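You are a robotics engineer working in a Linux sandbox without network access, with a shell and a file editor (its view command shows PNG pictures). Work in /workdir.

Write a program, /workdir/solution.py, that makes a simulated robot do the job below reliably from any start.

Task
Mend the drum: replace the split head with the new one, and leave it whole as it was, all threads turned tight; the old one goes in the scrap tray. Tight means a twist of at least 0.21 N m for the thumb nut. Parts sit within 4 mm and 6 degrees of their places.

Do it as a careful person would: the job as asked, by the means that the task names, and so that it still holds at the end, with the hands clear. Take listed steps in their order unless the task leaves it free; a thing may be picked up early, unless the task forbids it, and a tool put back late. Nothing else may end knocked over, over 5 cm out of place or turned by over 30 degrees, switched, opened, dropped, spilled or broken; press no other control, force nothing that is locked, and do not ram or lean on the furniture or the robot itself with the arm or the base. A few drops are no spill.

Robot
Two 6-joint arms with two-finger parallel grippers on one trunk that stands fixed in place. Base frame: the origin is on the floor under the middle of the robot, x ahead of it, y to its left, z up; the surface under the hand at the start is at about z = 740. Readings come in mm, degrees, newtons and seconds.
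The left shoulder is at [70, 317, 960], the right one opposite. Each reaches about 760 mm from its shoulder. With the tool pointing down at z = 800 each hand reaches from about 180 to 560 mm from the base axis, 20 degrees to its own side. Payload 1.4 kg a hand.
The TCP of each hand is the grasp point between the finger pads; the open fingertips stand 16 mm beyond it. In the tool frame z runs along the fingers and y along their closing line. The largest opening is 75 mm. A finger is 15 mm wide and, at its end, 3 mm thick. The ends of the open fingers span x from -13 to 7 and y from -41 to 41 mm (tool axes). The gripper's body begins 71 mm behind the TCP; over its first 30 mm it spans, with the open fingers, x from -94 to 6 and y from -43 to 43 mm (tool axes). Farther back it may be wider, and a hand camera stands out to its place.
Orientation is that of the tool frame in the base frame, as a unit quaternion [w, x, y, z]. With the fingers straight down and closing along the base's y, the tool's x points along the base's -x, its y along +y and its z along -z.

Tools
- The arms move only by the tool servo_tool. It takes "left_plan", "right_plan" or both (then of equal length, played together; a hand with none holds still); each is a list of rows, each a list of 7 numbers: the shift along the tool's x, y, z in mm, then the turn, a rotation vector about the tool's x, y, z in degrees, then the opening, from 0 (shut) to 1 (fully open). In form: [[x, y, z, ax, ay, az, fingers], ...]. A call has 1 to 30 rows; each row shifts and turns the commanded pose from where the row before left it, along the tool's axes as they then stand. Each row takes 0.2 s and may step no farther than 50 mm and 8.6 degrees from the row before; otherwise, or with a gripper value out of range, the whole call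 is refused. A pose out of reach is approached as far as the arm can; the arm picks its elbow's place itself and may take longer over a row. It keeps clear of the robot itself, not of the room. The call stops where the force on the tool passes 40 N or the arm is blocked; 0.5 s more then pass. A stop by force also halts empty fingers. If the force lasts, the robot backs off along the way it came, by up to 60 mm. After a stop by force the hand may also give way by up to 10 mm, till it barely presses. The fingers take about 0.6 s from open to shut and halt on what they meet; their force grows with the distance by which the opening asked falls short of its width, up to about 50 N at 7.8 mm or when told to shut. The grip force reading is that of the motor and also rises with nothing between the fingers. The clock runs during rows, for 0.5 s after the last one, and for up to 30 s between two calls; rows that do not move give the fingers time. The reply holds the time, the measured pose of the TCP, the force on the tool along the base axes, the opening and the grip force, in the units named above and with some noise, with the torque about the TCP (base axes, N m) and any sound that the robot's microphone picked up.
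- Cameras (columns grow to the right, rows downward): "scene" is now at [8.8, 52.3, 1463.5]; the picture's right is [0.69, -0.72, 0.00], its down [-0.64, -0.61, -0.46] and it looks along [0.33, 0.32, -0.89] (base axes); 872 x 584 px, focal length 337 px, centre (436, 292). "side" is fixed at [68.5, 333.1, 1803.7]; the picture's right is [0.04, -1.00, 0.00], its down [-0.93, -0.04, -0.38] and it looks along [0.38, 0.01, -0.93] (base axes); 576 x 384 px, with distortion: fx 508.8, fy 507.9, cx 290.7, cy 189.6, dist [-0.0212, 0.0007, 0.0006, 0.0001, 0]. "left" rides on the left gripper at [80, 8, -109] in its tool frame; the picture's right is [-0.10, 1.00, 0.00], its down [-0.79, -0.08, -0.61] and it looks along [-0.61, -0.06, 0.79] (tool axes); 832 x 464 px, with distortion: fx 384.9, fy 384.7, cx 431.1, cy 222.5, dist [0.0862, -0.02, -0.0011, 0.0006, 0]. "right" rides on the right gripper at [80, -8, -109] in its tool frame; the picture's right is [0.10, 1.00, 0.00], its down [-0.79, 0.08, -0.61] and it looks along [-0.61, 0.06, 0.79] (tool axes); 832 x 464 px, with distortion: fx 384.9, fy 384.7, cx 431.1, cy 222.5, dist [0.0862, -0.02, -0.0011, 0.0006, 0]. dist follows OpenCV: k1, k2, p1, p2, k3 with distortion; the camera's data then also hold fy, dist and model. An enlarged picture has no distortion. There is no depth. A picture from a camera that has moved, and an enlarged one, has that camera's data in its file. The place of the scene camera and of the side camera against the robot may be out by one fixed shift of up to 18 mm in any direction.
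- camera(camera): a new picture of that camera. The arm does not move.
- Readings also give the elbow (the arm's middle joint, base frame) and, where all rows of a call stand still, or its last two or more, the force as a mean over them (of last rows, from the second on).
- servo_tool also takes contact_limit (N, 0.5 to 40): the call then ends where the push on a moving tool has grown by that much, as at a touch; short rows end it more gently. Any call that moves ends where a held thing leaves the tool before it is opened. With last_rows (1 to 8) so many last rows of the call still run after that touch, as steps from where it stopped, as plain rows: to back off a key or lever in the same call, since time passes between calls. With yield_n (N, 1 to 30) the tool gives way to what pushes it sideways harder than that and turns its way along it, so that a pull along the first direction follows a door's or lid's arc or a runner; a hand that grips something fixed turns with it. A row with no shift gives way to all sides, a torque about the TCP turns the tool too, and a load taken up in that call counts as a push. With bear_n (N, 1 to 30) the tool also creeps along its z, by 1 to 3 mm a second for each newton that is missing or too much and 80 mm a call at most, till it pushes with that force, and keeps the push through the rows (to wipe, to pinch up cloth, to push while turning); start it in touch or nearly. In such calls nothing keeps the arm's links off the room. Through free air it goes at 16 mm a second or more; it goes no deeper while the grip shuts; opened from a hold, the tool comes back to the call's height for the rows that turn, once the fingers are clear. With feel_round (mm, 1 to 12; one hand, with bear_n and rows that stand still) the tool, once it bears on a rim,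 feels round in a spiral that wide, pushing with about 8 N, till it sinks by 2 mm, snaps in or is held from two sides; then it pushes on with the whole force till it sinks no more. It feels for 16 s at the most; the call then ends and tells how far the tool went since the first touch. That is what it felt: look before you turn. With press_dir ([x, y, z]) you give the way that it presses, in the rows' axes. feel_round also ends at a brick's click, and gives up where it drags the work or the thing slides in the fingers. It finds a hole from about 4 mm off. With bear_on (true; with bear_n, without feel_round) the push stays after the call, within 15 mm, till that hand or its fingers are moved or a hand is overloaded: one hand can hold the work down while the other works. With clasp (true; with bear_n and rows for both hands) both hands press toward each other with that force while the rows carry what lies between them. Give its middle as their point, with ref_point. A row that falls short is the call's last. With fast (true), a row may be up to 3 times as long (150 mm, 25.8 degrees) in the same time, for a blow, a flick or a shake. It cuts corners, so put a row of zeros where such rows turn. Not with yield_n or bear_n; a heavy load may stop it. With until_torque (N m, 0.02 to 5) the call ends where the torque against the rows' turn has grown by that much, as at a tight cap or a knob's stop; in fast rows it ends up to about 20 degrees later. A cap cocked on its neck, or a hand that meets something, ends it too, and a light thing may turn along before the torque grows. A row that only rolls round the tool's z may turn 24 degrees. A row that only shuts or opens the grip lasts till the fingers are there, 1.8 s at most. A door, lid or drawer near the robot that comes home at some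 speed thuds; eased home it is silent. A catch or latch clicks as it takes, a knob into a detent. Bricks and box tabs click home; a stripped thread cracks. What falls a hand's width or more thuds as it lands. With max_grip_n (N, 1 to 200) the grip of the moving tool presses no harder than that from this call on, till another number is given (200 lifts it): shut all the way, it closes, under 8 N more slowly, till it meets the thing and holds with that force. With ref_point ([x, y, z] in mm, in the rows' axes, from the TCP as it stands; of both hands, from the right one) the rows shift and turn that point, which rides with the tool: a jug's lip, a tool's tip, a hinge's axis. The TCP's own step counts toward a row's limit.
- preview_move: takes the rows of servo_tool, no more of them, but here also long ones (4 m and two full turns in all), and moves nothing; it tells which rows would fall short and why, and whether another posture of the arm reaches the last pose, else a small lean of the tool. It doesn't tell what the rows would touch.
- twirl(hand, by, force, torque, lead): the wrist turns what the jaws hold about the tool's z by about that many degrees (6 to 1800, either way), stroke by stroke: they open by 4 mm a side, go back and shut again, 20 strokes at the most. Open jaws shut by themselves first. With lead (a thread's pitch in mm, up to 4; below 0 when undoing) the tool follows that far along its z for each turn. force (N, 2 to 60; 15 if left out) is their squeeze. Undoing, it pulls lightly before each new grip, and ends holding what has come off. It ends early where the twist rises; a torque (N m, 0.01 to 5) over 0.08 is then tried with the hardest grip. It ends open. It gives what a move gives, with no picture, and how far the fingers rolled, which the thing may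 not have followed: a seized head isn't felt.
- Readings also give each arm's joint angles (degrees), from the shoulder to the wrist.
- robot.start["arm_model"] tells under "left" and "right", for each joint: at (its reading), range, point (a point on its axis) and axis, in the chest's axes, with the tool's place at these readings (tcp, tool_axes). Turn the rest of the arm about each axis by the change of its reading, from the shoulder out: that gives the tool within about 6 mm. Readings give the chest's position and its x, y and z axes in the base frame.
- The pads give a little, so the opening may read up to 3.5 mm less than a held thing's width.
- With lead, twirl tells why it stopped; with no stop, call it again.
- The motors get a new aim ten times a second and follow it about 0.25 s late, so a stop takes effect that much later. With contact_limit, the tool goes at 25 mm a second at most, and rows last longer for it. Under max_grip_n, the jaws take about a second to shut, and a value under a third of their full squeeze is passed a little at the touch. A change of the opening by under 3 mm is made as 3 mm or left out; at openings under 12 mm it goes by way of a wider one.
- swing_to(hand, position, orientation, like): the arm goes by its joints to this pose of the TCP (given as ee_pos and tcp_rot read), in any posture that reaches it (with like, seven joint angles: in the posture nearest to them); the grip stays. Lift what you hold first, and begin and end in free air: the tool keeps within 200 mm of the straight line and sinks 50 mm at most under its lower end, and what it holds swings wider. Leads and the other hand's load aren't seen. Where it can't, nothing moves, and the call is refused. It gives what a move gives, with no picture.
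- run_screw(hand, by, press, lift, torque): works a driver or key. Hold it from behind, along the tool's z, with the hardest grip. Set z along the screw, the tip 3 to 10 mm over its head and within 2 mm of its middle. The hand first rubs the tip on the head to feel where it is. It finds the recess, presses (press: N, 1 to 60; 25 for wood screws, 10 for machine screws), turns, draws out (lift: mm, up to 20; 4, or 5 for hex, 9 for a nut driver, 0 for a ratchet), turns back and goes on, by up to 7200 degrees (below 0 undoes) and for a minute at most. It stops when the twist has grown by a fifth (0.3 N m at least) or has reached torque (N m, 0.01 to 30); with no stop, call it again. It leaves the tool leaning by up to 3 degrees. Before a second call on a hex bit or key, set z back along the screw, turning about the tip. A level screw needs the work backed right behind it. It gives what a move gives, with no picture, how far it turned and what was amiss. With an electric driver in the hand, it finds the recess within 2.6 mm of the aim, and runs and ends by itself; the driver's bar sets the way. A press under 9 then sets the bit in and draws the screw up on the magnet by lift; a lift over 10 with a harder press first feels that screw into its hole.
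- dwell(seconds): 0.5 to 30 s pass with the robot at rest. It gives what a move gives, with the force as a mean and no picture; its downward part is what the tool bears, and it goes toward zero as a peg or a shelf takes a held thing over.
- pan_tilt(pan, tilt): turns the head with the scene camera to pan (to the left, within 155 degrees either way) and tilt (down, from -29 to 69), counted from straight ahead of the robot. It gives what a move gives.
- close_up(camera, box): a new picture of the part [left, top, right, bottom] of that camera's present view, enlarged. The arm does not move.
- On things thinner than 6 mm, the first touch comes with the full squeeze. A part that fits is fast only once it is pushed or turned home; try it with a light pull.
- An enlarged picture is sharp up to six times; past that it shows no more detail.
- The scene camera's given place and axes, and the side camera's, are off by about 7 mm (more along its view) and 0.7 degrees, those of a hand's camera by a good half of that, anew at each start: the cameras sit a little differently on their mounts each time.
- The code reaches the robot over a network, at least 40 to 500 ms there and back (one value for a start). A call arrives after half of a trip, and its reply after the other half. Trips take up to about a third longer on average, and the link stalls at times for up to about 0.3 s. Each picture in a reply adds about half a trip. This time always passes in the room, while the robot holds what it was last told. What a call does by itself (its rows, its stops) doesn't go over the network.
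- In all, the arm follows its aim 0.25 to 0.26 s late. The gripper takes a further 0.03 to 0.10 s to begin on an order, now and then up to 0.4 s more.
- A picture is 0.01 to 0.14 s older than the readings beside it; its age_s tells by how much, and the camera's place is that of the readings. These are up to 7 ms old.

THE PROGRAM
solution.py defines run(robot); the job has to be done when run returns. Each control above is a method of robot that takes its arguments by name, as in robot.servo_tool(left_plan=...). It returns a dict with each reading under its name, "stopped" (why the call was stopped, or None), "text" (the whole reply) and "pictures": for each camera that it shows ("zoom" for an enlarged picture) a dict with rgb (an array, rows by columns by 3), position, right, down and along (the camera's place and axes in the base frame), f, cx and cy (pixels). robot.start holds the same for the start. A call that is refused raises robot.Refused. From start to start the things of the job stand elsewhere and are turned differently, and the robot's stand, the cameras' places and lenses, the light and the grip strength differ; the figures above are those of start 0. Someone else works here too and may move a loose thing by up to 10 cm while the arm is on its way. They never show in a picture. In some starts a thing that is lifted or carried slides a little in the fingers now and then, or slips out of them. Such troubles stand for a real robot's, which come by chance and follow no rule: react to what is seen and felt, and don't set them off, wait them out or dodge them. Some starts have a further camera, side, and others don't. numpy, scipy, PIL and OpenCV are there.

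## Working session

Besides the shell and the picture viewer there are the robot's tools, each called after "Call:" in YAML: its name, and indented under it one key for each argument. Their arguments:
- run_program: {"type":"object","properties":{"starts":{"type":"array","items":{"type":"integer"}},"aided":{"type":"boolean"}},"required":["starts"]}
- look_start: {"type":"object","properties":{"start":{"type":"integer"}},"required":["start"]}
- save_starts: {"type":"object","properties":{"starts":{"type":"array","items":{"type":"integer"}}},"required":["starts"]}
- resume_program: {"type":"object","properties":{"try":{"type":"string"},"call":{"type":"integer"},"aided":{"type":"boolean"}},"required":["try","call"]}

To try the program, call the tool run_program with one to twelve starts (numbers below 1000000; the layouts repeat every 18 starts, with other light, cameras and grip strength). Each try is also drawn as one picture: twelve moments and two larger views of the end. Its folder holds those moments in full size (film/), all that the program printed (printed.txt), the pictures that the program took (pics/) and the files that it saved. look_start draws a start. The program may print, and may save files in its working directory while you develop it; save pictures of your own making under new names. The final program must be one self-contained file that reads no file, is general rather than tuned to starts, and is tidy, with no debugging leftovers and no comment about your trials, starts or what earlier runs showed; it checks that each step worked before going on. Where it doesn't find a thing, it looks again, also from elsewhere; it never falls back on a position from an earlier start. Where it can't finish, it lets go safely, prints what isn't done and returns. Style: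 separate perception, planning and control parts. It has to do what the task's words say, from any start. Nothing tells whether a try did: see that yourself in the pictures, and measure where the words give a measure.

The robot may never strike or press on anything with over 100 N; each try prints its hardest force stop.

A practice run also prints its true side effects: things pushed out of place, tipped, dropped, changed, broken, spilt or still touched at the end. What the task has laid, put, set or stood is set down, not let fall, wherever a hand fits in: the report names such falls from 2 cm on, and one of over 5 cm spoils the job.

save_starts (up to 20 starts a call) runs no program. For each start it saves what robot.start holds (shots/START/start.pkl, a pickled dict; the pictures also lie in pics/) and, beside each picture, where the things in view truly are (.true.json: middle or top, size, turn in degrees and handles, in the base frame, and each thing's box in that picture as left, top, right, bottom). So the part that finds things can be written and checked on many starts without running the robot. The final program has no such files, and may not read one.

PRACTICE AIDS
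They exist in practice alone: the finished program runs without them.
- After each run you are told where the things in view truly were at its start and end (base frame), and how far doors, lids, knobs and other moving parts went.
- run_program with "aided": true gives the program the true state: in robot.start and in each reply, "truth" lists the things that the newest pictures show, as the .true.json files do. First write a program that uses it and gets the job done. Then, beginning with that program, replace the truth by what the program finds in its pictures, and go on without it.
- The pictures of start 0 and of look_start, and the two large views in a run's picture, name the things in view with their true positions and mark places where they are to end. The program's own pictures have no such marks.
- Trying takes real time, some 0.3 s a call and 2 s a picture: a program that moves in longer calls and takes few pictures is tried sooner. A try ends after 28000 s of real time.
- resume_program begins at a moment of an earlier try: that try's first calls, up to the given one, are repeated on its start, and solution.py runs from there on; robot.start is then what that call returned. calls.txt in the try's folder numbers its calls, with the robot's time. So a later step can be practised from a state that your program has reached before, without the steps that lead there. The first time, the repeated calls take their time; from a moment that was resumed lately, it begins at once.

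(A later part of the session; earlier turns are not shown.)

```bash
cd /workdir && cat src/30_estimate.py src/40_world.py
```

```text
# ======================================================================================
# Perception: where the hands and the things truly are
# ======================================================================================

class Estimator:
    """Kalman filter over the errors of the arms and of the scene camera, and the places (x, y, yaw) of things that
    stand level. An arm's errors: joint offsets, a shift and turn of its base, of its hand, and the joints' play."""

    JOINTS, BASE, HAND, PLAY, SIZE = slice(0, 6), slice(6, 12), slice(12, 18), slice(18, 24), 24
    PLAY_SIZE = np.array([0.1, 0.04, 0.04, 0.08, 0.08, 0.08])
    PRIOR = np.r_[1.5, 1.5, 1.5, 4, 4, 3, 6, 6, 6, 1.2, 1.2, 1, 4, 4, 4, 1.5, 1.5, 2, PLAY_SIZE]

    def __init__(self):
        self.x, self.P = np.zeros(0), np.zeros((0, 0))
        self.slots, self.kin = {}, {}
        self._slot("scene", np.zeros(9), (10, 10, 10, 5, 5, 7, 0.7, 0.7, 0.7))

    def _slot(self, name, value, sigma):
        if name not in self.slots:
            self.slots[name] = np.arange(len(self.x), len(self.x) + len(value))
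            self.x, self.P = np.pad(self.x, (0, len(value))), np.pad(self.P, (0, len(value)))
        i = self.slots[name]
        self.x[i], self.P[i], self.P[:, i] = value, 0, 0
        self.P[i, i] = np.square(sigma)

    def add_arm(self, side, kin):
        """The errors are large in angle but leave the fingertips near their read place, which ties them together."""
        self.kin[side] = kin
        self._slot(side, np.zeros(self.SIZE), self.PRIOR)
        q, i = np.array([0, 25, -10, 70, 0, 0.0]), self.slots[side]
        H = self._jacobian(lambda x: self.tool(side, q, x), self.x, i)[:3]
        gain = self.P @ H.T @ np.linalg.inv(H @ self.P @ H.T + 10 ** 2 * np.eye(3))
        self.P -= gain @ H @ self.P

    def put(self, name, T, sigma=(10, 10, 5)):
        self._slot(name, [T[0, 3], T[1, 3], heading(T[:, 0])], sigma)

    def mark(self, name, thing):
        """Remember where a thing is now, so that later corrections of the whole scene move the mark too."""
        self._slot(name, self.x[self.slots[thing]], np.zeros(3))
        i, j = self.slots[name], self.slots[thing]
        self.P[i] = self.P[j]
        self.P[:, i] = self.P[:, j]

    def doubt(self, name, mm, degrees):
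        i = self.slots[name]
        self.P[i, i] += np.square([mm, mm, degrees])

    def place(self, name, height=0.0, x=None):
        px, py, yaw = (self.x if x is None else x)[self.slots[name]]
        return upright(px, py, TABLE + height, yaw)

    def _errors(self, side, x=None):
        e = (self.x if x is None else x)[self.slots[side]]
        at = shift(*self.kin[side].base)
        return e[self.JOINTS] + e[self.PLAY], at @ twist(e[self.BASE]) @ inv(at), twist(e[self.HAND])

    def tool(self, side, q, x=None):
        """True tool pose at read joint values."""
        offsets, base, hand = self._errors(side, x)
        return base @ self.kin[side].forward(q + offsets) @ hand

    def joints(self, side, T):
        """Read joint values that put the tool truly at T."""
        offsets, base, hand = self._errors(side)
        return self.kin[side].inverse(inv(base) @ T @ inv(hand)) - offsets

    def arm_moved(self, side, change):
        """The play in a joint is forgotten as the joint moves, and the other errors drift a little."""
        i = self.slots[side]
        keep = np.exp(-np.abs(change) / 3.0)
        play = i[self.PLAY]
        self.x[play] *= keep
        self.P[play] *= keep[:, None]
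        self.P[:, play] *= keep
        self.P[play, play] += self.PLAY_SIZE ** 2 * (1 - keep ** 2)
        self.P[i[self.JOINTS], i[self.JOINTS]] += 0.02 ** 2 * min(np.abs(change).max() / 45, 1)

    @staticmethod
    def _jacobian(function, x, indices):
        H, back = np.zeros((6, len(x))), inv(function(x))
        for i in indices:
            step = x.copy()
            step[i] += 0.01
            D = back @ function(step)
            H[:, i] = np.r_[D[:3, 3], np.degrees([D[2, 1], D[0, 2], D[1, 0]])] / 0.01
        return H

    def camera(self, viewer, x=None):
        """True pose of a hand's camera or of the scene camera."""
        if viewer.name in self.kin:
            return self.tool(viewer.name, viewer.q, x) @ viewer.mount
        e = (self.x if x is None else x)[self.slots[viewer.name]]
        return shift(*e[:3]) @ viewer.given @ twist(e[3:])

    def _view(self, viewer, name, height):
        def seen(x):
            return inv(self.camera(viewer, x)) @ self.place(name, height, x)
        return seen, np.r_[self.slots[viewer.name], self.slots[name]]

    def expect(self, viewer, name, height, noise):
        """Pose and covariance of a thing in the frame of a camera; noise is that of the single picture."""
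        seen, indices = self._view(viewer, name, height)
        H = self._jacobian(seen, self.x, indices)
        return seen(self.x), H @ self.P @ H.T + np.diag(np.square(noise))

    def observe(self, viewer, name, height, noise, fit):
        """Take in a fit that was made with expect's result as its prior."""
        seen, indices = self._view(viewer, name, height)
        x = self.x
        for _ in range(3):
            H = self._jacobian(seen, x, indices)
            precision = np.linalg.inv(H @ self.P @ H.T + np.diag(np.square(noise)))
            gain = self.P @ H.T @ precision
            x = self.x + gain @ (untwist(inv(seen(x)) @ fit.T) + H @ (x - self.x))
        self.x = x
        self.P = self.P - gain @ H @ self.P + gain @ np.linalg.inv(fit.info + precision) @ gain.T
        self.P = (self.P + self.P.T) / 2


# ======================================================================================
# Planning: what stands where, and how far an arm keeps from it
# ======================================================================================

PARKED = np.array([75.0, -17, 15, 72, 0, 0])            # of the left arm; the right one is its mirror image


def corner_distance(beside, above):
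    """Signed distance from a prism, given the distances from its side and from its end."""
    return np.hypot(np.maximum(beside, 0), np.maximum(above, 0)) + np.minimum(np.maximum(beside, above), 0)


class World:
    """All that is known of the table and the parts. A part is fitted to the drum, stands somewhere, is held or is lost."""

    def __init__(self):
        self.estimator = Estimator()
        self.table = self.leaflet = None                    # top views of the distance to the edge of each
        self.surveyed = None                                # where the drum stood in those top views
        self.fitted = dict(AS_FOUND)                        # name: pose in the drum's frame
        self.standing = {}                                  # name: pose in the frame of its place on the table
        self.lost = {}                                      # name: pose at which it was last held
        self.touched = False                                # whether a hand was at the drum since it was last seen

    def place(self, name, height=0.0):
        return self.estimator.place(name, height)

    def pose(self, name):
        return self.place(name) @ self.standing.get(name, np.eye(4))

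    def stand(self, name, T, sigma=(3, 3, 2)):
        self.estimator.put(name, T, sigma)
        self.standing[name] = inv(self.place(name)) @ T

    def toppled(self, name):
        return name in self.standing and tilt_of(self.standing[name]) > 0.1

    def stands_on(self, name, level):
        return name in self.standing and not self.toppled(name) and abs(self.standing[name][2, 3] - level) < 1

    def remove(self, name):
        self.fitted.pop(name, None)
        self.standing.pop(name, None)

    def touch(self):
        self.estimator.doubt("drum", 2, 1)
        self.touched = True

    def rod(self, i, height=0.0, drum="drum"):
        return (self.place(drum) @ rod_pose(i, height))[:3, 3]

    def astray(self):
        """The drum's pose against the place where it belongs."""
        return inv(self.place("home")) @ self.place("drum")

    def on_map(self, P):
        return P - self.place("survey")[:3, 3] + self.surveyed

    def ground(self, point):
        """The height at which a part that is let go over a point comes to lie."""
        if flat_distance(point, self.place("drum")[:3, 3]) < HEAD_RADIUS:
            return HEAD_SEAT + HEAD_HEIGHT
        if "rest" in self.standing and flat_distance(point, self.place("rest")[:3, 3]) < 35:
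            return NEW_HEAD_LEVEL
        return TRAY_FLOOR if np.abs(apply(inv(self.place("tray")), point)[:2]).max() < TRAY_HALF else 0.0

    def lay(self, name, T):
        """Note a part that was found at a pose; one that lies about level on the ground is taken to do so exactly."""
        level = self.ground(T[:3, 3])
        flat = tilt_of(T) < (25 if name in NUTS else 3.5) and abs(T[2, 3] - TABLE - level) < 9
        self.stand(name, levelled(T, TABLE + level) if flat else T)

    def cylinders(self):
        """(name, foot, radius, height) of upright cylinders that hold the round things."""
        middle, hoop_on = self.place("drum")[:3, 3], "hoop" in self.fitted
        out = [("drum", middle, HEAD_RADIUS, HEAD_SEAT + HEAD_HEIGHT)]
        out += [("fitted hoop", middle, HEAD_RADIUS, HOOP_SEAT + HOOP_HEIGHT)] * hoop_on
        for i, nut in enumerate(NUTS):
            foot = self.rod(i)
            out += [("lug", foot, 10, 46), (f"rod {i}", foot, 4, ROD_TOP)] + [("fitted hoop", foot, 13, NUT_SEAT)] * hoop_on
            if nut in self.fitted:
                out.append((f"knob {i}", foot, KNOB_RADIUS, self.fitted[nut][2, 3] + NUT_HEIGHT))
        for name in self.standing:
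            shape, T = SHAPES[name], self.pose(name)
            middle, cos, sin = middle_of(shape, T), abs(T[2, 2]), np.hypot(*T[:2, 2])
            out.append((name, middle * [1, 1, 0] + TABLE * UP, shape.radius + sin * shape.height / 4,
                        middle[2] - TABLE + cos * shape.height / 2 + sin * shape.radius))
        return out

    def clearance(self, balls, ignore=()):
        """The gap between each ball (x, y, z, radius) and the nearest obstacle."""
        def prism(side, top, bottom=-np.inf):
            return corner_distance(side, np.maximum(z - top, bottom - z))

        P, z = balls[..., :3], balls[..., 2]
        gap = prism(np.maximum(P[..., 0] - PLATE[1, 0], np.abs(P[..., 1]) - PLATE[1, 1]), PLATE[1, 2], PLATE[0, 2]) - 8
        gap = np.minimum(gap, prism(np.hypot(P[..., 0], P[..., 1]) - 90, 1600))
        if "table" not in ignore:
            gap = np.minimum(gap, z - TABLE)
        if self.leaflet is not None:
            gap = np.minimum(gap, prism(TopView.lookup(self.leaflet, self.on_map(P)), TABLE + LEAFLET_HEIGHT) - 15)
        if "tray" in self.estimator.slots and "tray" not in ignore:
            wall = np.abs(np.abs(apply(inv(self.place("tray")), P)[..., :2]).max(-1) - TRAY_HALF + 2.5) - 2.5
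            gap = np.minimum(gap, prism(wall, TABLE + TRAY_HEIGHT))
        for name, foot, radius, height in self.cylinders() if "drum" in self.estimator.slots else []:
            if name not in ignore:
                gap = np.minimum(gap, prism(np.hypot(P[..., 0] - foot[0], P[..., 1] - foot[1]) - radius, TABLE + height))
        return gap - balls[..., 3]


def hand_balls(width):
    """Balls (x, y, z, radius) in the tool's frame that stand for the fingers, the gripper and its camera."""
    levels, backs, thick = np.array(Fingers.SECTIONS)[::-1].T
    balls = []
    for z in (16, 9, 2, -5, -11, -18, -26, -36, -48, -62):
        back = np.interp(z, levels, backs)
        balls += [(x, s * (width / 2 + np.interp(z, levels, thick)), z, 0)
                  for x in np.linspace(back, 6, int((6 - back) / 16) + 2) for s in (-1, 1)]
    balls += [(x, y, z, 0) for x in (-94, -44, 6) for y in (-44, 0, 44) for z in (-71, -101)]
    return np.array(balls + [(-44, 0, -125, 38), (-44, 0, -160, 38), (30, 0, -135, 18), (80, 0, -112, 31)], float)


def rim_balls(shape, T):
    return np.column_stack([apply(T, shape.rim), np.zeros(len(shape.rim))])


class Reach:
    """Which poses one arm can take and how clear of everything it then is."""

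    HAND = np.array([(-4, 0, 2, 16), (-12, 0, -20, 26), (-28, 0, -46, 40), (-44, 0, -88, 62), (-44, 0, -135, 48),
                     (30, 0, -130, 28), (80, 0, -112, 35)], float)

    def __init__(self, world, side, kin):
        self.world, self.side, self.kin = world, side, kin
        self.load = np.zeros((0, 4))                        # balls of a held thing in the tool's frame
        self.other_arm = np.zeros((0, 4))

    def joints(self, T):
        return self.world.estimator.joints(self.side, T)

    def tool(self, q):
        return self.world.estimator.tool(self.side, q)

    def balls(self, q, width, load=None):
        """Balls in the base frame for the hand, its load and the forearm, at rows of joint values."""
        T = self.tool(q)
        hand = np.vstack([hand_balls(width), self.load if load is None else load])
        _, elbow, first, wrist = self.kin.frames(q)[0]
        links = np.stack([wrist, first, (2 * first + elbow) / 3, (first + 2 * elbow) / 3, elbow], -2)
        P = np.concatenate([hand[:, :3] @ np.swapaxes(T[..., :3, :3], -1, -2) + T[..., None, :3, 3], links], -2)
        radii = np.broadcast_to(np.r_[hand[:, 3], 44, 44, 40, 40, 45], P.shape[:-1])
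        return np.concatenate([P, radii[..., None]], -1)

    def bulk(self, q):
        """(centres, radii) of balls that fill the whole arm, for what it hides from the scene camera."""
        T, points = self.tool(q), self.kin.frames(q)[0]
        hand = self.HAND[:, :3] @ np.swapaxes(T[..., :3, :3], -1, -2) + T[..., None, :3, 3]
        links = [np.linspace(a, b, n, axis=-2) for a, b, n in zip(points[:-1], points[1:], (6, 7, 3))]
        return np.concatenate([hand, *links], -2), np.r_[self.HAND[:, 3], np.full(16, 44)]

    def hidden_share(self, poses, points, eye):
        """For each tool pose, the share of some points that the arm hides from an eye."""
        centres, radii = self.bulk(self.joints(np.asarray(poses)))
        rays = (eye - points) / np.linalg.norm(eye - points, axis=-1, keepdims=True)
        beside = np.linalg.norm(np.cross(centres[..., None, :] - points, rays), axis=-1)
        return (beside < radii[:, None]).any(-2).mean(-1)

    def room(self, q, width, ignore=(), load=None, margin=3.0):
        """Least gap for each row of joint values; far below zero where they are out of reach."""
        q = np.asarray(q)
        gaps = np.full(q.shape[:-1], -999.0)
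        ok = self.kin.margin(q) > margin
        if ok.any():
            balls = self.balls(q[ok], width, load)
            gap = self.world.clearance(balls, ignore)
            for x in self.other_arm:
                gap = np.minimum(gap, np.linalg.norm(balls[..., :3] - x[:3], axis=-1) - balls[..., 3] - x[3])
            hand, upper_arm = balls[:, :-5], np.linspace(self.kin.base, balls[:, -1, :3], 4)[:3, :, None]
            own = np.linalg.norm(hand[..., :3] - upper_arm, axis=-1).min(0) - hand[..., 3] - 50
            gaps[ok] = np.minimum(gap.min(-1), own.min(-1))
        return gaps

    def ease(self, poses, width, ignore=(), load=None):
        """How freely the arm takes each tool pose: its gap to things and to its joints' limits, 15 at the most."""
        q = self.joints(np.asarray(poses))
        return np.minimum(np.minimum(self.room(q, width, ignore, load), self.kin.margin(q) - 2), 15)

    def carries_plainly(self, start, goal, load):
        """Whether the hand gets from one pose to another with a load, given as balls, without a detour."""
        held, self.load = self.load, load
        stops = Router(self, *self.joints(np.array([start, goal])), 0, 10).plain()
        self.load = held
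        return stops is not None

    def route(self, start, goal, width):
        """Joint values to pass through on a clear way from start to goal; None if no way is found."""
        for gap in (20.0, 10.0, 3.0):
            stops = Router(self, start, goal, width, gap).find()
            note('   route', stops and len(stops) - 2, 20 - gap)  #DBG
            if stops:
                return stops[1:]
        return None


class Router:
    """Finds a way in joint space that keeps a gap to everything; near its ends it may be as close as they are."""

    WEIGHTS = np.array([1, 1, 1, 0.5, 0.5, 0.35])

    def __init__(self, reach, start, goal, width, gap):
        self.reach, self.kin, self.width, self.gap = reach, reach.kin, width, gap
        self.ends = np.array([start, goal])
        self.end_rooms = reach.room(self.ends, width, margin=-20)
        self.end_places = self.kin.forward(self.ends)[:, :3, 3]
        self.margin = min(self.kin.margin(self.ends).min() - 1, 2)

    def clear(self, q):
        away = np.linalg.norm(self.kin.forward(q)[..., None, :3, 3] - self.end_places, axis=-1)
        need = np.minimum((self.end_rooms - 3 + 0.2 * away).min(-1), self.gap)
        return self.reach.room(q, self.width, margin=self.margin) >= need

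    def passable(self, *stops):
        return all(self.clear(np.linspace(a, b, int(np.abs(b - a).max() / 2.5) + 6)).all() for a, b in zip(stops[:-1], stops[1:]))

    def lifted(self, q, rise):
        T = self.kin.forward(q)
        inward = -direction(heading(T[:3, 3] - self.kin.base))
        for pull in (0, 40, 80, 140, -40, -80) if rise else ():
            high = self.kin.inverse(shift(*(rise * UP + pull * inward)) @ T)
            if self.kin.margin(high) > 2:
                return [high]
        return []

    def plain(self):
        """A way up, across and down; None if none of these is clear."""
        start, goal = self.ends
        for a, b in sorted(itertools.product((0, 40, 90, 160), repeat=2), key=sum):
            stops = [start, *self.lifted(start, a), *self.lifted(goal, b), goal]
            if self.passable(*stops):
                return stops
        return None

    def find(self):
        return self.plain() or self.shortened(self.search())

    def search(self):
        """Grow a random tree of ways from each end until the two meet."""
        rng = np.random.default_rng(0)
        trees = [[[end]] + [[end, q] for q in self.lifted(end, 40) if self.passable(end, q)] for end in self.ends]

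        def nearest(tree, targets):
            gaps = np.linalg.norm((targets[:, None] - [way[-1] for way in tree]) * self.WEIGHTS, axis=-1)
            return [tree[k] for k in gaps.argmin(1)], gaps.min(1)

        for _ in range(60):
            noise = rng.normal(0, (25, 35, 35, 12, 15, 60), (40, 6)) * rng.random((40, 1))
            noise[:, 3] -= noise[:, 1] + noise[:, 2]
            targets = self.ends[0] + rng.random((40, 1)) * (self.ends[1] - self.ends[0]) + noise
            for tree in trees:
                ways, gaps = nearest(tree, targets)
                tips = np.array([way[-1] for way in ways])
                steps = np.linspace(tips, tips + (targets - tips) * np.minimum(12 / gaps, 1)[:, None], 7)[1:]
                tree += [way + [q] for way, q, ok in zip(ways, steps[-1], self.clear(steps).all(0)) if ok]
            ways, gaps = nearest(trees[1], np.array([way[-1] for way in trees[0][-60:]]))
            for k in np.argsort(gaps)[:3]:
                first, second = trees[0][-60:][k], ways[k]
                if self.passable(first[-1], second[-1]):
                    return first + second[::-1]
        return None

    def shortened(self, stops):
        if stops is None:
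            return None
        out, k = [stops[0]], 0
        while k < len(stops) - 1:
            k = next((j for j in range(len(stops) - 1, k + 1, -1) if self.passable(stops[k], stops[j])), k + 1)
            out.append(stops[k])
        return out
```

```bash
cd /workdir && cat src/45_plans.py src/50_arm.py
```

```text
# ======================================================================================
# Planning: grips, strokes and parking places
# ======================================================================================

PINCH = np.array([-1.0, 0.0, 10.0])     # where the pads take a small thing, in the tool's frame
TIPS = np.array([0.5, 0.0, 16.0])       # the middle between the fingertips
KNOB_GRIP = 32.7                        # height of the pinch over a nut's foot
NUT_CLEAR = 42.0                        # opening at which the fingers pass round a knob
ASIDE = (0, -25, 25, -50, 50, -80, 80)  # turns of a hand away from its arm's own line, the handiest first


def nut_grip(foot, azimuth, lean):
    return shift(*(foot + KNOB_GRIP * UP)) @ tool_turn(azimuth, lean) @ shift(*-PINCH)


class Strokes:
    """How a nut is turned: by which arm, at what lean of the hand, and between which azimuths."""

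    def __init__(self, side, lean, lo, hi):
        self.side, self.lean, self.lo, self.hi = side, lean, lo, hi
        self.middle, self.span = (lo + hi) / 2, hi - lo


def plan_pick(world, reach, name, lean):
    """The azimuth at which a hand takes a standing nut best; None if it cannot."""
    foot = world.place(name, world.standing[name])[:3, 3]
    azimuths = heading(foot - reach.kin.base) + np.array(ASIDE)
    poses = np.array([nut_grip(foot, azimuth, lean) for azimuth in azimuths])
    ease = np.minimum(reach.ease(poses, 55, [name, "table"]), reach.ease(shift(z=30) @ poses, 55, [name]))
    return azimuths[np.argmax(ease > min(ease.max() - 1, 10))] if ease.max() > 2 else None


def plan_strokes(world, reaches, i, leans=(0, 8, 16, 24, 30, 36, -10)):
    """The longest stroke on the nut of one rod, with a hand as upright as can be; None if there is none.
    A nut that stands on the table has to be picked up at the same lean."""
    options = []
    for reach, lean in itertools.product(reaches, leans):
        if NUTS[i] in world.standing and plan_pick(world, reach, NUTS[i], lean) is None:
            continue
        azimuths = heading(world.rod(i) - reach.kin.base) + np.arange(-105, 106, 5.0)
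        ok = np.ones(len(azimuths), bool)
        for height, slack in ((NUT_SEAT, 0), (NUT_SEAT, 12), (NUT_SEAT + 24, 0)):
            foot = world.rod(i, height) + slack * direction(azimuths.mean())
            q = reach.joints(np.array([nut_grip(foot, a, lean) for a in azimuths]))
            ok &= reach.room(q, NUT_CLEAR, [f"rod {i}", f"knob {i}"], margin=5) > 1.5
        ends = np.flatnonzero(np.diff(np.r_[0, ok, 0])).reshape(-1, 2)
        options += [Strokes(reach.side, lean, azimuths[a], azimuths[b - 1]) for a, b in ends if b - a > 8]
    return max(options, key=lambda s: s.span - 1.5 * abs(s.lean), default=None)


def plan_nut_order(world, reaches, side, rods, crosswise=False):
    """An order of the rods that changes arms least often, beginning with the arm on the given side."""
    sides = {i: getattr(plan_strokes(world, reaches, i), "side", None) for i in rods}

    def cost(order):
        used = [side, *(sides[i] for i in order)]
        crossing = len(order) < 4 or abs(order[0] - order[1]) == 2
        return sum(a != b for a, b in zip(used[:-1], used[1:])) + 9 * (crosswise and not crossing)
    return min(itertools.permutations(rods), key=cost)


def plan_view(reach, mount, target, turned=0.0, distance=250.0, lean=10.0):
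    """Joint values from which the hand's camera has the target beyond its fingertips; None if there are none.
    turned counts from the arm's own line to the target."""
    sight, line = rotvec((0, -28, 0)) @ UP, heading(target - reach.kin.base)
    options = [(abs(a) / 15 + abs(b - lean) / 10 + abs(d) / 25, tool_turn(line + turned + a, b), distance + d)
               for a in (0, -20, 20, -45, 45) for b in (-10, 0, 10, 20, 30, 40, 50, 60) for d in (0, -30, 30, -60, 60, 110)]
    options.sort(key=lambda option: option[0])
    q = reach.joints(np.array([shift(*(target - apply(R, mount[:3, 3] + d * sight))) @ R for _, R, d in options]))
    good = np.flatnonzero(reach.room(q, 75) > 20)
    return q[good[0]] if len(good) else None


def free_places(world, radius, height, near, keep_out=np.zeros((0, 4))):
    """Bare places on the table for a round thing, the handiest first; keep_out holds balls that the arms need."""
    places = np.dstack([TopView.GRID, np.full(TopView.CELLS, TABLE)])[::3, ::3].reshape(-1, 3)
    edge = TopView.lookup(world.table, world.on_map(places)) - radius
    bare = (edge > 12) & (np.abs(apply(inv(world.place("tray")), places)).max(1) > TRAY_HALF)
    places, edge = places[bare], edge[bare]
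    gap = world.clearance(np.column_stack([places + 15 * UP, np.full(len(places), radius)]), ["table"]) - 35
    for x in keep_out[keep_out[:, 2] - keep_out[:, 3] < TABLE + height + 40]:
        beside = np.hypot(*(places - x[:3]).T[:2]) - radius
        gap = np.minimum(gap, corner_distance(beside - 15, x[2] - TABLE - height) - x[3] - 12)
    cost = np.linalg.norm(places - near, axis=1) - 3 * np.minimum(edge, 70) - 3 * np.minimum(gap, 30) - 12 * np.minimum(gap, 0)
    return places[gap > -25][np.argsort(cost[gap > -25])]


def spots(reach, places, grips, width, ignore=(), apart=80.0):
    """Yields places where a held thing can be set down, well apart, each with the tool pose for it.
    grips(place) lists the tool poses to choose from."""
    places = places[np.linalg.norm(places - reach.kin.base, axis=1) < 760]
    while len(places):
        poses = np.array(grips(places[0]))
        ease = np.minimum(reach.ease(poses, width, ["table", *ignore]), reach.ease(shift(z=50) @ poses, width, ignore))
        if ease.max() > 8:
            yield places[0], poses[np.argmax(ease > min(ease.max() - 1, 12))]
        places = places[np.linalg.norm(places - places[0], axis=1) > (apart if ease.max() > 8 else 15)]


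# --- the hoop

HOOP_CLEAR = 24.0                       # opening at which the fingers pass on both sides of the hoop's wall
FITTED = ("drum", "fitted hoop", *(f"knob {i}" for i in range(4)))


def hoop_grips(lean):
    """Tool poses in the hoop's frame that pinch its wall from above between two ears, the best first."""
    at = shift(HOOP_WALL, 0, 10.5 + 5 * np.sin(np.radians(lean)))
    return np.array([quarter @ turn(z=45 + aside) @ at @ tool_turn(way, lean) @ shift(*-TIPS)
                     for aside in (0, -15, 15) for way in (90, -90) for quarter in QUARTERS])


def hoop_ease(reach, poses, ignore):
    return np.minimum(reach.ease(poses, HOOP_CLEAR, ignore), reach.ease(shift(z=45) @ poses, HOOP_CLEAR, ignore))


def hoop_merit(world, reach, poses, eye):
    """How well tool poses suit the hoop on the drum: they are free, and the scene camera sees past the arm."""
    ease = hoop_ease(reach, poses, FITTED)
    hidden = reach.hidden_share(shift(z=25) @ poses, apply(world.place("drum", ROD_TOP), HOOP.rim), eye)
    return np.where(ease > 5, ease - 30 * hidden, -np.inf)


def quarter_merits(world, reach, grips, eye):
    """The merit of each grip for each quarter turn of the hoop on the drum; its former turn is preferred."""
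    drum = world.place("drum", HOOP_SEAT)
    return np.array([hoop_merit(world, reach, drum @ quarter @ grips, eye) - 8 * (k > 0) for k, quarter in enumerate(QUARTERS)])


def plan_hoop_quarter(world, reach, grip, eye):
    return QUARTERS[quarter_merits(world, reach, grip[None], eye).argmax()]


def plan_hoop_take(world, reaches, eye):
    """(side, grip) for taking the hoop from where it lies in order to put it on the drum; None if no arm can."""
    if "hoop" in world.fitted:
        hoop, ignore = world.place("drum", HOOP_SEAT), FITTED
    else:
        hoop, ignore = world.place("hoop", world.standing["hoop"]), ("table", "hoop")
    options = []
    for reach, lean in itertools.product(reaches, (0, 15, 30)):
        grips = hoop_grips(lean)
        ease = hoop_ease(reach, hoop @ grips, ignore)
        merit = quarter_merits(world, reach, grips, eye).max(0) + np.minimum(ease, 10) - np.arange(len(grips)) / 16
        merit[ease < 3] = -np.inf
        options.append((merit.max() - lean / 3, reach.side, grips[merit.argmax()]))
    best = max(options, key=lambda option: option[0])
    note('  hoop take', best[0], best[1])  #DBG
    return best[1:] if best[0] > -np.inf else None


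# --- the heads

class SideGrip:
    """A hand that points at a head from the side and a little from above, one finger over its edge and one under it."""

    def __init__(self, side, roll, azimuth, pitch):
        self.side, self.roll, self.azimuth, self.pitch = side, roll, azimuth, pitch
        self.ahead, self.turn = direction(azimuth), tool_turn(azimuth, 90 - pitch, roll)

    def edge(self, centre):
        return centre - HEAD_RADIUS * self.ahead

    def pose(self, edge, depth, width):
        """The tool pose that has a point on the lower pad, so far behind its tip, at an opening."""
        return shift(*edge) @ self.turn @ shift(-TIPS[0], np.sign(self.turn[2, 1]) * width / 2, depth - TIPS[2])


HEAD_CLEAR = 34.0                       # opening at which the fingers pass round a head's edge
HEAD_WAYS = (("drum", "tray"), ("rest", "drum"))
SHALLOW, DEEP = 8.0, 18.0               # how far the lower finger reaches under a head on the shell, and on its rest


def tray_edge(world, grip):
    """Where the near edge of a head lies when the head is at the tray's far side."""
    tray = world.place("tray", TRAY_FLOOR)
    room = (TRAY_HALF - 10 - HEAD_RADIUS) / np.abs(grip.ahead @ tray[:3, :2]).max()
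    return grip.edge(tray[:3, 3] + room * grip.ahead)


def head_stations(world, where, grip):
    """The tool poses that the hand passes through as it takes or leaves a head, and what it may touch there."""
    if where == "drum":
        edge, ignore = grip.edge(world.place("drum", HEAD_SEAT)[:3, 3]), FITTED
        steps = (-4, SHALLOW), (-4, -20), (25, -25), (160 * np.sin(np.radians(grip.pitch)) + 20, DEEP)
    elif where == "rest":
        edge, ignore = grip.edge(world.place("new head", NEW_HEAD_LEVEL)[:3, 3]), ("new head", *FITTED[1:])
        steps = (-4, DEEP), (-4, -20), (25, -25), (70, DEEP)
    else:
        edge, ignore = tray_edge(world, grip), FITTED[1:]
        steps = (2 * HEAD_RADIUS * np.sin(np.radians(grip.pitch)) + 35, SHALLOW), (25, SHALLOW), (32, -12), (70, -12)
    return [grip.pose(edge + rise * UP, depth, HEAD_CLEAR) for rise, depth in steps], ignore


def plan_side_grip(world, reach, roll, where):
    """(cost, grip) of the flattest free side grip at the drum, the rest or the tray."""
    best = np.inf, None
    for pitch in {"drum": (10, 14, 18, 22, 26), "rest": (10, 14, 18, 22), "tray": (20, 26, 32, 38, 44, 50)}[where]:
        grips = [SideGrip(reach.side, roll, azimuth, pitch) for azimuth in range(-150, 151, 3)]
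        stations = [head_stations(world, where, grip) for grip in grips]
        ease = reach.ease([poses for poses, _ in stations], HEAD_CLEAR, stations[0][1]).min(1)
        ease = np.minimum(ease, (np.roll(ease, 1) + ease + np.roll(ease, -1)).clip(0) / 3 + 1)
        cost = pitch / (3 if where == "tray" else 1) - 1.5 * min(ease.max(), 9)
        if ease.max() > 2.5 and cost < best[0]:
            best = cost, grips[ease.argmax()]
        if ease.max() >= 9:
            break
    return best


def plan_head_move(world, reaches, source, target):
    """(cost, grip, grip): the side grips of one arm at the two ends of a head's way; None where there are none."""
    options = [(999.0, None, None)]
    for reach, roll in itertools.product(reaches, (-90, 90)):
        cost, take = plan_side_grip(world, reach, roll, source)
        if take:
            more, leave = plan_side_grip(world, reach, roll, target)
            options.append((cost + more, take, leave))
    return min(options, key=lambda option: option[0])


def head_room(world, reaches):
    """Balls for the room that the hands and the heads will need as the heads are changed."""
    balls = [np.zeros((0, 4))]
    for way in HEAD_WAYS:
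        for where, grip in zip(way, filter(None, plan_head_move(world, reaches, *way)[1:])):
            reach = next(reach for reach in reaches if reach.side == grip.side)
            balls += list(reach.balls(reach.joints(np.array(head_stations(world, where, grip)[0])), HEAD_CLEAR))
            note('  head plan', where, grip.side, grip.roll, grip.azimuth, grip.pitch)  #DBG
    return np.vstack(balls)


def hoop_spots(world, reach, grip):
    """Yields poses of the hoop on the table at which a hand with this grip can set it down."""
    places = free_places(world, EAR_REACH - 12, HOOP_HEIGHT, world.place("drum")[:3, 3])
    for _, T in spots(reach, places, lambda place: [upright(*place, yaw) @ grip for yaw in range(0, 360, 20)], HOOP_CLEAR):
        yield T @ inv(grip)


def plan_hoop(world, reaches, eye):
    """(side, grip, the hoop's pose on the table) for parking the hoop where it least hinders the change of heads."""
    options = []
    for reach in reaches:
        for lean in (0, 15, 30):
            grips = hoop_grips(lean)
            merit = hoop_merit(world, reach, world.place("drum", HOOP_SEAT) @ grips, eye) - np.arange(len(grips)) / 16
            if merit.max() == -np.inf:
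                continue
            grip = grips[merit.argmax()]
            for rank, spot in enumerate(itertools.islice(hoop_spots(world, reach, grip), 3)):
                ends = world.place("drum", HOOP_SEAT + 60) @ grip, shift(z=25) @ spot @ grip
                cost = 2 * rank + lean / 3 - merit.max() / 2 + 60 * (not reach.carries_plainly(*ends, rim_balls(HOOP, inv(grip))))
                world.stand("hoop's place", spot)
                cost += sum(plan_head_move(world, reaches, *way)[0] for way in HEAD_WAYS)
                world.remove("hoop's place")
                options.append((cost, reach.side, grip, spot))
            if any(option[1] == reach.side for option in options) and min(option[0] for option in options) < 16:
                break
    note('  hoop options', [(round(o[0]), o[1][0], o[3][:2, 3].round()) for o in options])  #DBG
    return min(options, key=lambda option: option[0])[1:] if options else None


# ======================================================================================
# Control: the arms and the head
# ======================================================================================

class Unfinished(Exception):
    """The job cannot go on; the text says why."""


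class Mishap(Exception):
    """A step did not go as planned; the robot looks again before it repeats the step."""


class SceneCamera:
    """The camera on the robot's head."""

    name = "scene"
    NOISE = np.array([0.3, 0.3, 0.6, 0.1, 0.1, 0.08])

    def __init__(self, robot):
        self.robot, self.lens = robot, Picture(robot.start["pictures"]["scene"])
        self.first = self.angles = np.array(robot.start["head pan, tilt"], float)
        self.given = self.lens.pose

    def turn_to(self, pan, tilt):
        self.robot.pan_tilt(pan=float(pan), tilt=float(tilt))
        self.angles = np.array([pan, tilt])
        self.given = turn(z=pan - self.first[0]) @ self.lens.pose @ turn(x=self.first[1] - tilt)

    def face(self, point):
        tilt = min(np.degrees(np.arctan2(self.given[2, 3] - point[2], np.hypot(*point[:2]) - 50)), 68)
        if np.hypot(*((self.angles - (heading(point), tilt)) * (np.cos(np.radians(tilt)), 1))) > 10:
            self.turn_to(heading(point), tilt)

    def picture(self, box=None):
        if box is None:
            pic = head_picture(self.robot.camera(camera=self.name)["pictures"][self.name])
        else:
            pic = head_picture(self.robot.close_up(camera=self.name, box=box)["pictures"]["zoom"])
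        self.given = pic.pose
        return pic


class Arm:
    """Moves a hand to true poses: it undoes the estimated errors and leads each joint by its friction."""

    FRICTION = np.array([0.25, 0.6, 0.7, 0.4, 0.35, 0.35])
    FULL_WIDTH = 75.0
    NOISE = np.array([0.12, 0.12, 0.12, 0.05, 0.05, 0.05])

    def __init__(self, robot, name, world):
        self.robot, self.name, self.estimator = robot, name, world.estimator
        self.kin = Kinematics(robot.start, name)
        self.estimator.add_arm(name, self.kin)
        self.reach = Reach(world, name, self.kin)
        self.q = None
        self._read(robot.start)
        self.command, self.aim, self.way = self.q.copy(), self.q.copy(), np.zeros(6)
        self.friction, self.sag = self.FRICTION.copy(), np.zeros(6)
        self.opening = self.width
        self.lens = Picture(robot.start["pictures"][name])
        self.given_mounts = [inv(self.kin.forward(self.q)) @ self.lens.pose]
        self.mount = self.given_mounts[0]
        self.load = self.load_pose = None               # name of the held part, and its pose in the tool's frame

    def _read(self, reply):
        prefix = self.name + "_"
        R = Rotation.from_quat(np.roll(reply[prefix + "tcp_rot"], -1)).as_matrix()
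        q = self.kin.inverse(pose(R, reply[prefix + "ee_pos"]))
        if self.q is not None:
            self.estimator.arm_moved(self.name, q - self.q)
        self.q, self.width = q, reply[prefix + "grip_width"]
        self.torque = np.array(reply[prefix + "torque"])
        self.reply, self.force = reply, np.array(reply[prefix + "force"])  #DBG

    @property
    def tool(self):
        return self.estimator.tool(self.name, self.q)

    @property
    def camera(self):
        return self.tool @ self.mount

    def joints(self, T):
        return self.estimator.joints(self.name, T)

    def miss(self, T):
        """Where the hand is, seen from a pose that it was sent to."""
        return (inv(T) @ self.tool)[:3, 3]

    def hold(self, name, T):
        self.load, self.load_pose, self.reach.load = name, T, rim_balls(SHAPES[name], T)

    def unload(self):
        self.load, self.load_pose, self.reach.load = None, None, np.zeros((0, 4))

    def picture(self, box=None, masked=True):
        """A picture from the hand's camera; the joint values are brought up to that moment."""
        if box is None:
            pic = Picture(self.robot.camera(camera=self.name)["pictures"][self.name])
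        else:
            pic = Picture(self.robot.close_up(camera=self.name, box=box)["pictures"]["zoom"])
        first = self.given_mounts[0]
        self.given_mounts.append(inv(self.kin.forward(self.q)) @ pic.pose)
        given = first @ twist(np.median([untwist(inv(first) @ T) for T in self.given_mounts[-40:]], axis=0))
        self.q = self.kin.inverse(pic.pose @ inv(given))
        if masked:
            for hull in Fingers(self.width).hulls():
                pic.block(apply(inv(self.mount), hull))
        return pic

    def _send(self, commands, opening, **options):
        """Play commanded joint values as rows; returns whether a torque that was asked for ended them."""
        if np.isnan(commands).any():
            raise Mishap(f"a pose is beyond the {self.name} arm's reach")
        most = 3.0 if options.get("fast") else 1.0
        rows, ends, at = [], [], self.kin.forward(self.command)
        for goal in self.kin.forward(np.array(commands)):
            step = untwist(inv(at) @ goal)
            count = int(max(np.linalg.norm(step[:3]) / 49, np.linalg.norm(step[3:]) / 8.55) / most) + 1
            for k in range(count, 0, -1):
                step = np.round(untwist(inv(at) @ goal) / k, 8)
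                at = at @ twist(step)
                rows.append([*step.tolist(), float(np.clip(opening / self.FULL_WIDTH, 0, 1))])
                ends.append(at)
        for i in range(0, len(rows), 30):
            try:
                reply = self.robot.servo_tool(**{self.name + "_plan": rows[i:i + 30]}, **options)
            except self.robot.Refused as refusal:
                raise Mishap(f"a move was refused: {refusal}") from refusal
            self._read(reply)
            self.command, self.opening = self.kin.inverse(ends[i:i + 30][-1]), opening
            stopped = reply["stopped"] or ("out of reach" if "out of reach" in reply["text"] else None)
            if stopped:
                self.command, self.aim, self.way = self.q.copy(), self.q.copy(), np.zeros(6)
                if "torque grew" in stopped:
                    return True
                raise Mishap(stopped)
        return False

    def play(self, path, opening=None, free=False, **options):
        """Follow read joint values, each joint led by its friction in the way that it is going; a new opening is
        set first. A move through free air also tells how large that friction is."""
        if np.isnan(path).any():
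            raise Mishap(f"a pose is beyond the {self.name} arm's reach")
        opening = self.opening if opening is None else opening
        commands = [self.command] * (2 if opening < self.opening else int(opening > self.opening))
        trailing, run = self.q.copy() if free else self.aim.copy(), np.zeros(6)
        for q in path:
            way = np.where(np.abs(q - trailing) > 0.03, np.sign(q - trailing), self.way)
            run = np.where(way == self.way, run, 0) + 0.7 * np.abs(q - trailing)
            trailing += 0.7 * (q - trailing)
            self.way, self.aim = way, q
            commands.append(q + self.sag + way * self.friction)
        twisted = self._send(commands, opening, **options)
        if free:
            short = np.clip(self.aim - self.q, -0.6, 0.6) * (run > 0.8)
            self.sag = self.sag + 0.15 * short
            self.friction = np.clip(self.friction + 0.15 * short * self.way, 0.3 * self.FRICTION, 3 * self.FRICTION)
        return twisted

    def line(self, T, step=25.0, angle=6.0):
        """Read joint values along the straight way to a true pose."""
        start = self.estimator.tool(self.name, self.aim)
        move = untwist(inv(start) @ T)
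        count = int(max(np.linalg.norm(move[:3]) / step, np.linalg.norm(move[3:]) / angle)) + 1
        return list(self.joints(np.array([between(start, T, (k + 1) / count) for k in range(count)])))

    def glide(self, T, step=25.0, **options):
        """Go straight to a true pose, by steps of so many mm."""
        path = self.line(T, step)
        self.play(path + path[-1:], **options)

    def wind(self, T, drop, radius, turns):
        """Go down from a true pose on a narrow helix, so that a hole finds its pin."""
        shares = np.linspace(0, 1, 8 * turns + 1)[1:]
        poses = [shift(*(radius * min(3 * s, 1) * direction(360 * turns * s) - drop * s * UP)) @ T for s in shares]
        self.play(list(self.joints(np.array(poses + [shift(z=-drop) @ T] * 2))))

    def travel(self, goal, opening=None, step=35.0, angle=7.5, rest=2):
        """Go by the joints, on a clear way, to read joint values; each leg starts and ends gently."""
        opening = self.opening if opening is None else opening
        stops = None if np.isnan(goal).any() else self.reach.route(self.aim, goal, max(self.width, opening))
        if stops is None:
            raise Mishap(f"the {self.name} arm finds no clear way")
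        path = [self.aim]
        for stop in stops:
            poses = self.kin.forward(np.linspace(path[-1], stop, 9))
            moves = np.array([untwist(inv(a) @ b) for a, b in zip(poses[:-1], poses[1:])])
            count = int(8 * max(np.linalg.norm(moves[:, :3], axis=1).max() / step,
                                np.linalg.norm(moves[:, 3:], axis=1).max() / angle)) + 2
            path += list(path[-1] + np.outer(gentle_shares(count), stop - path[-1]))
        self.play(path[1:] + [goal] * rest, opening, free=True)

    def relax(self):
        """Stop pressing on anything: aim at where the hand is."""
        self.aim, self.way = self.q.copy(), np.zeros(6)
        self._send([self.q + self.sag], self.opening)

    def back_off(self):
        """Raise what is held a little; or open the empty fingers and draw them back."""
        if self.load:
            goals = [shift(z=np.clip(TABLE + 170 - self.tool[2, 3], 10, 40)) @ self.tool]
        else:
            self.grip(min(self.width + 16, self.FULL_WIDTH))
            goals = [self.tool @ shift(z=-30), shift(z=30) @ self.tool] * bool(self.tool[2, 3] < TABLE + 200)
        for T in goals:
            if self.kin.margin(self.joints(T)) > 0:
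                self.glide(T, step=6)
                return

    def lower(self, T, most=12.0):
        """Go down to a true pose and on past it until the hand is held back; returns whether it was."""
        for beyond in np.arange(6.0, most + 7, 4.0):
            self.glide(shift(z=-beyond) @ T, step=3)
            note('   lower', beyond, 'miss', self.tool[:3, 3] - T[:3, 3], 'F', self.force)  #DBG
            if self.tool[2, 3] - T[2, 3] + beyond > 5:
                return True
        return False

    def grip(self, opening):
        """Set the fingers' opening in mm with the arm at rest."""
        self._send([self.command], opening)
```

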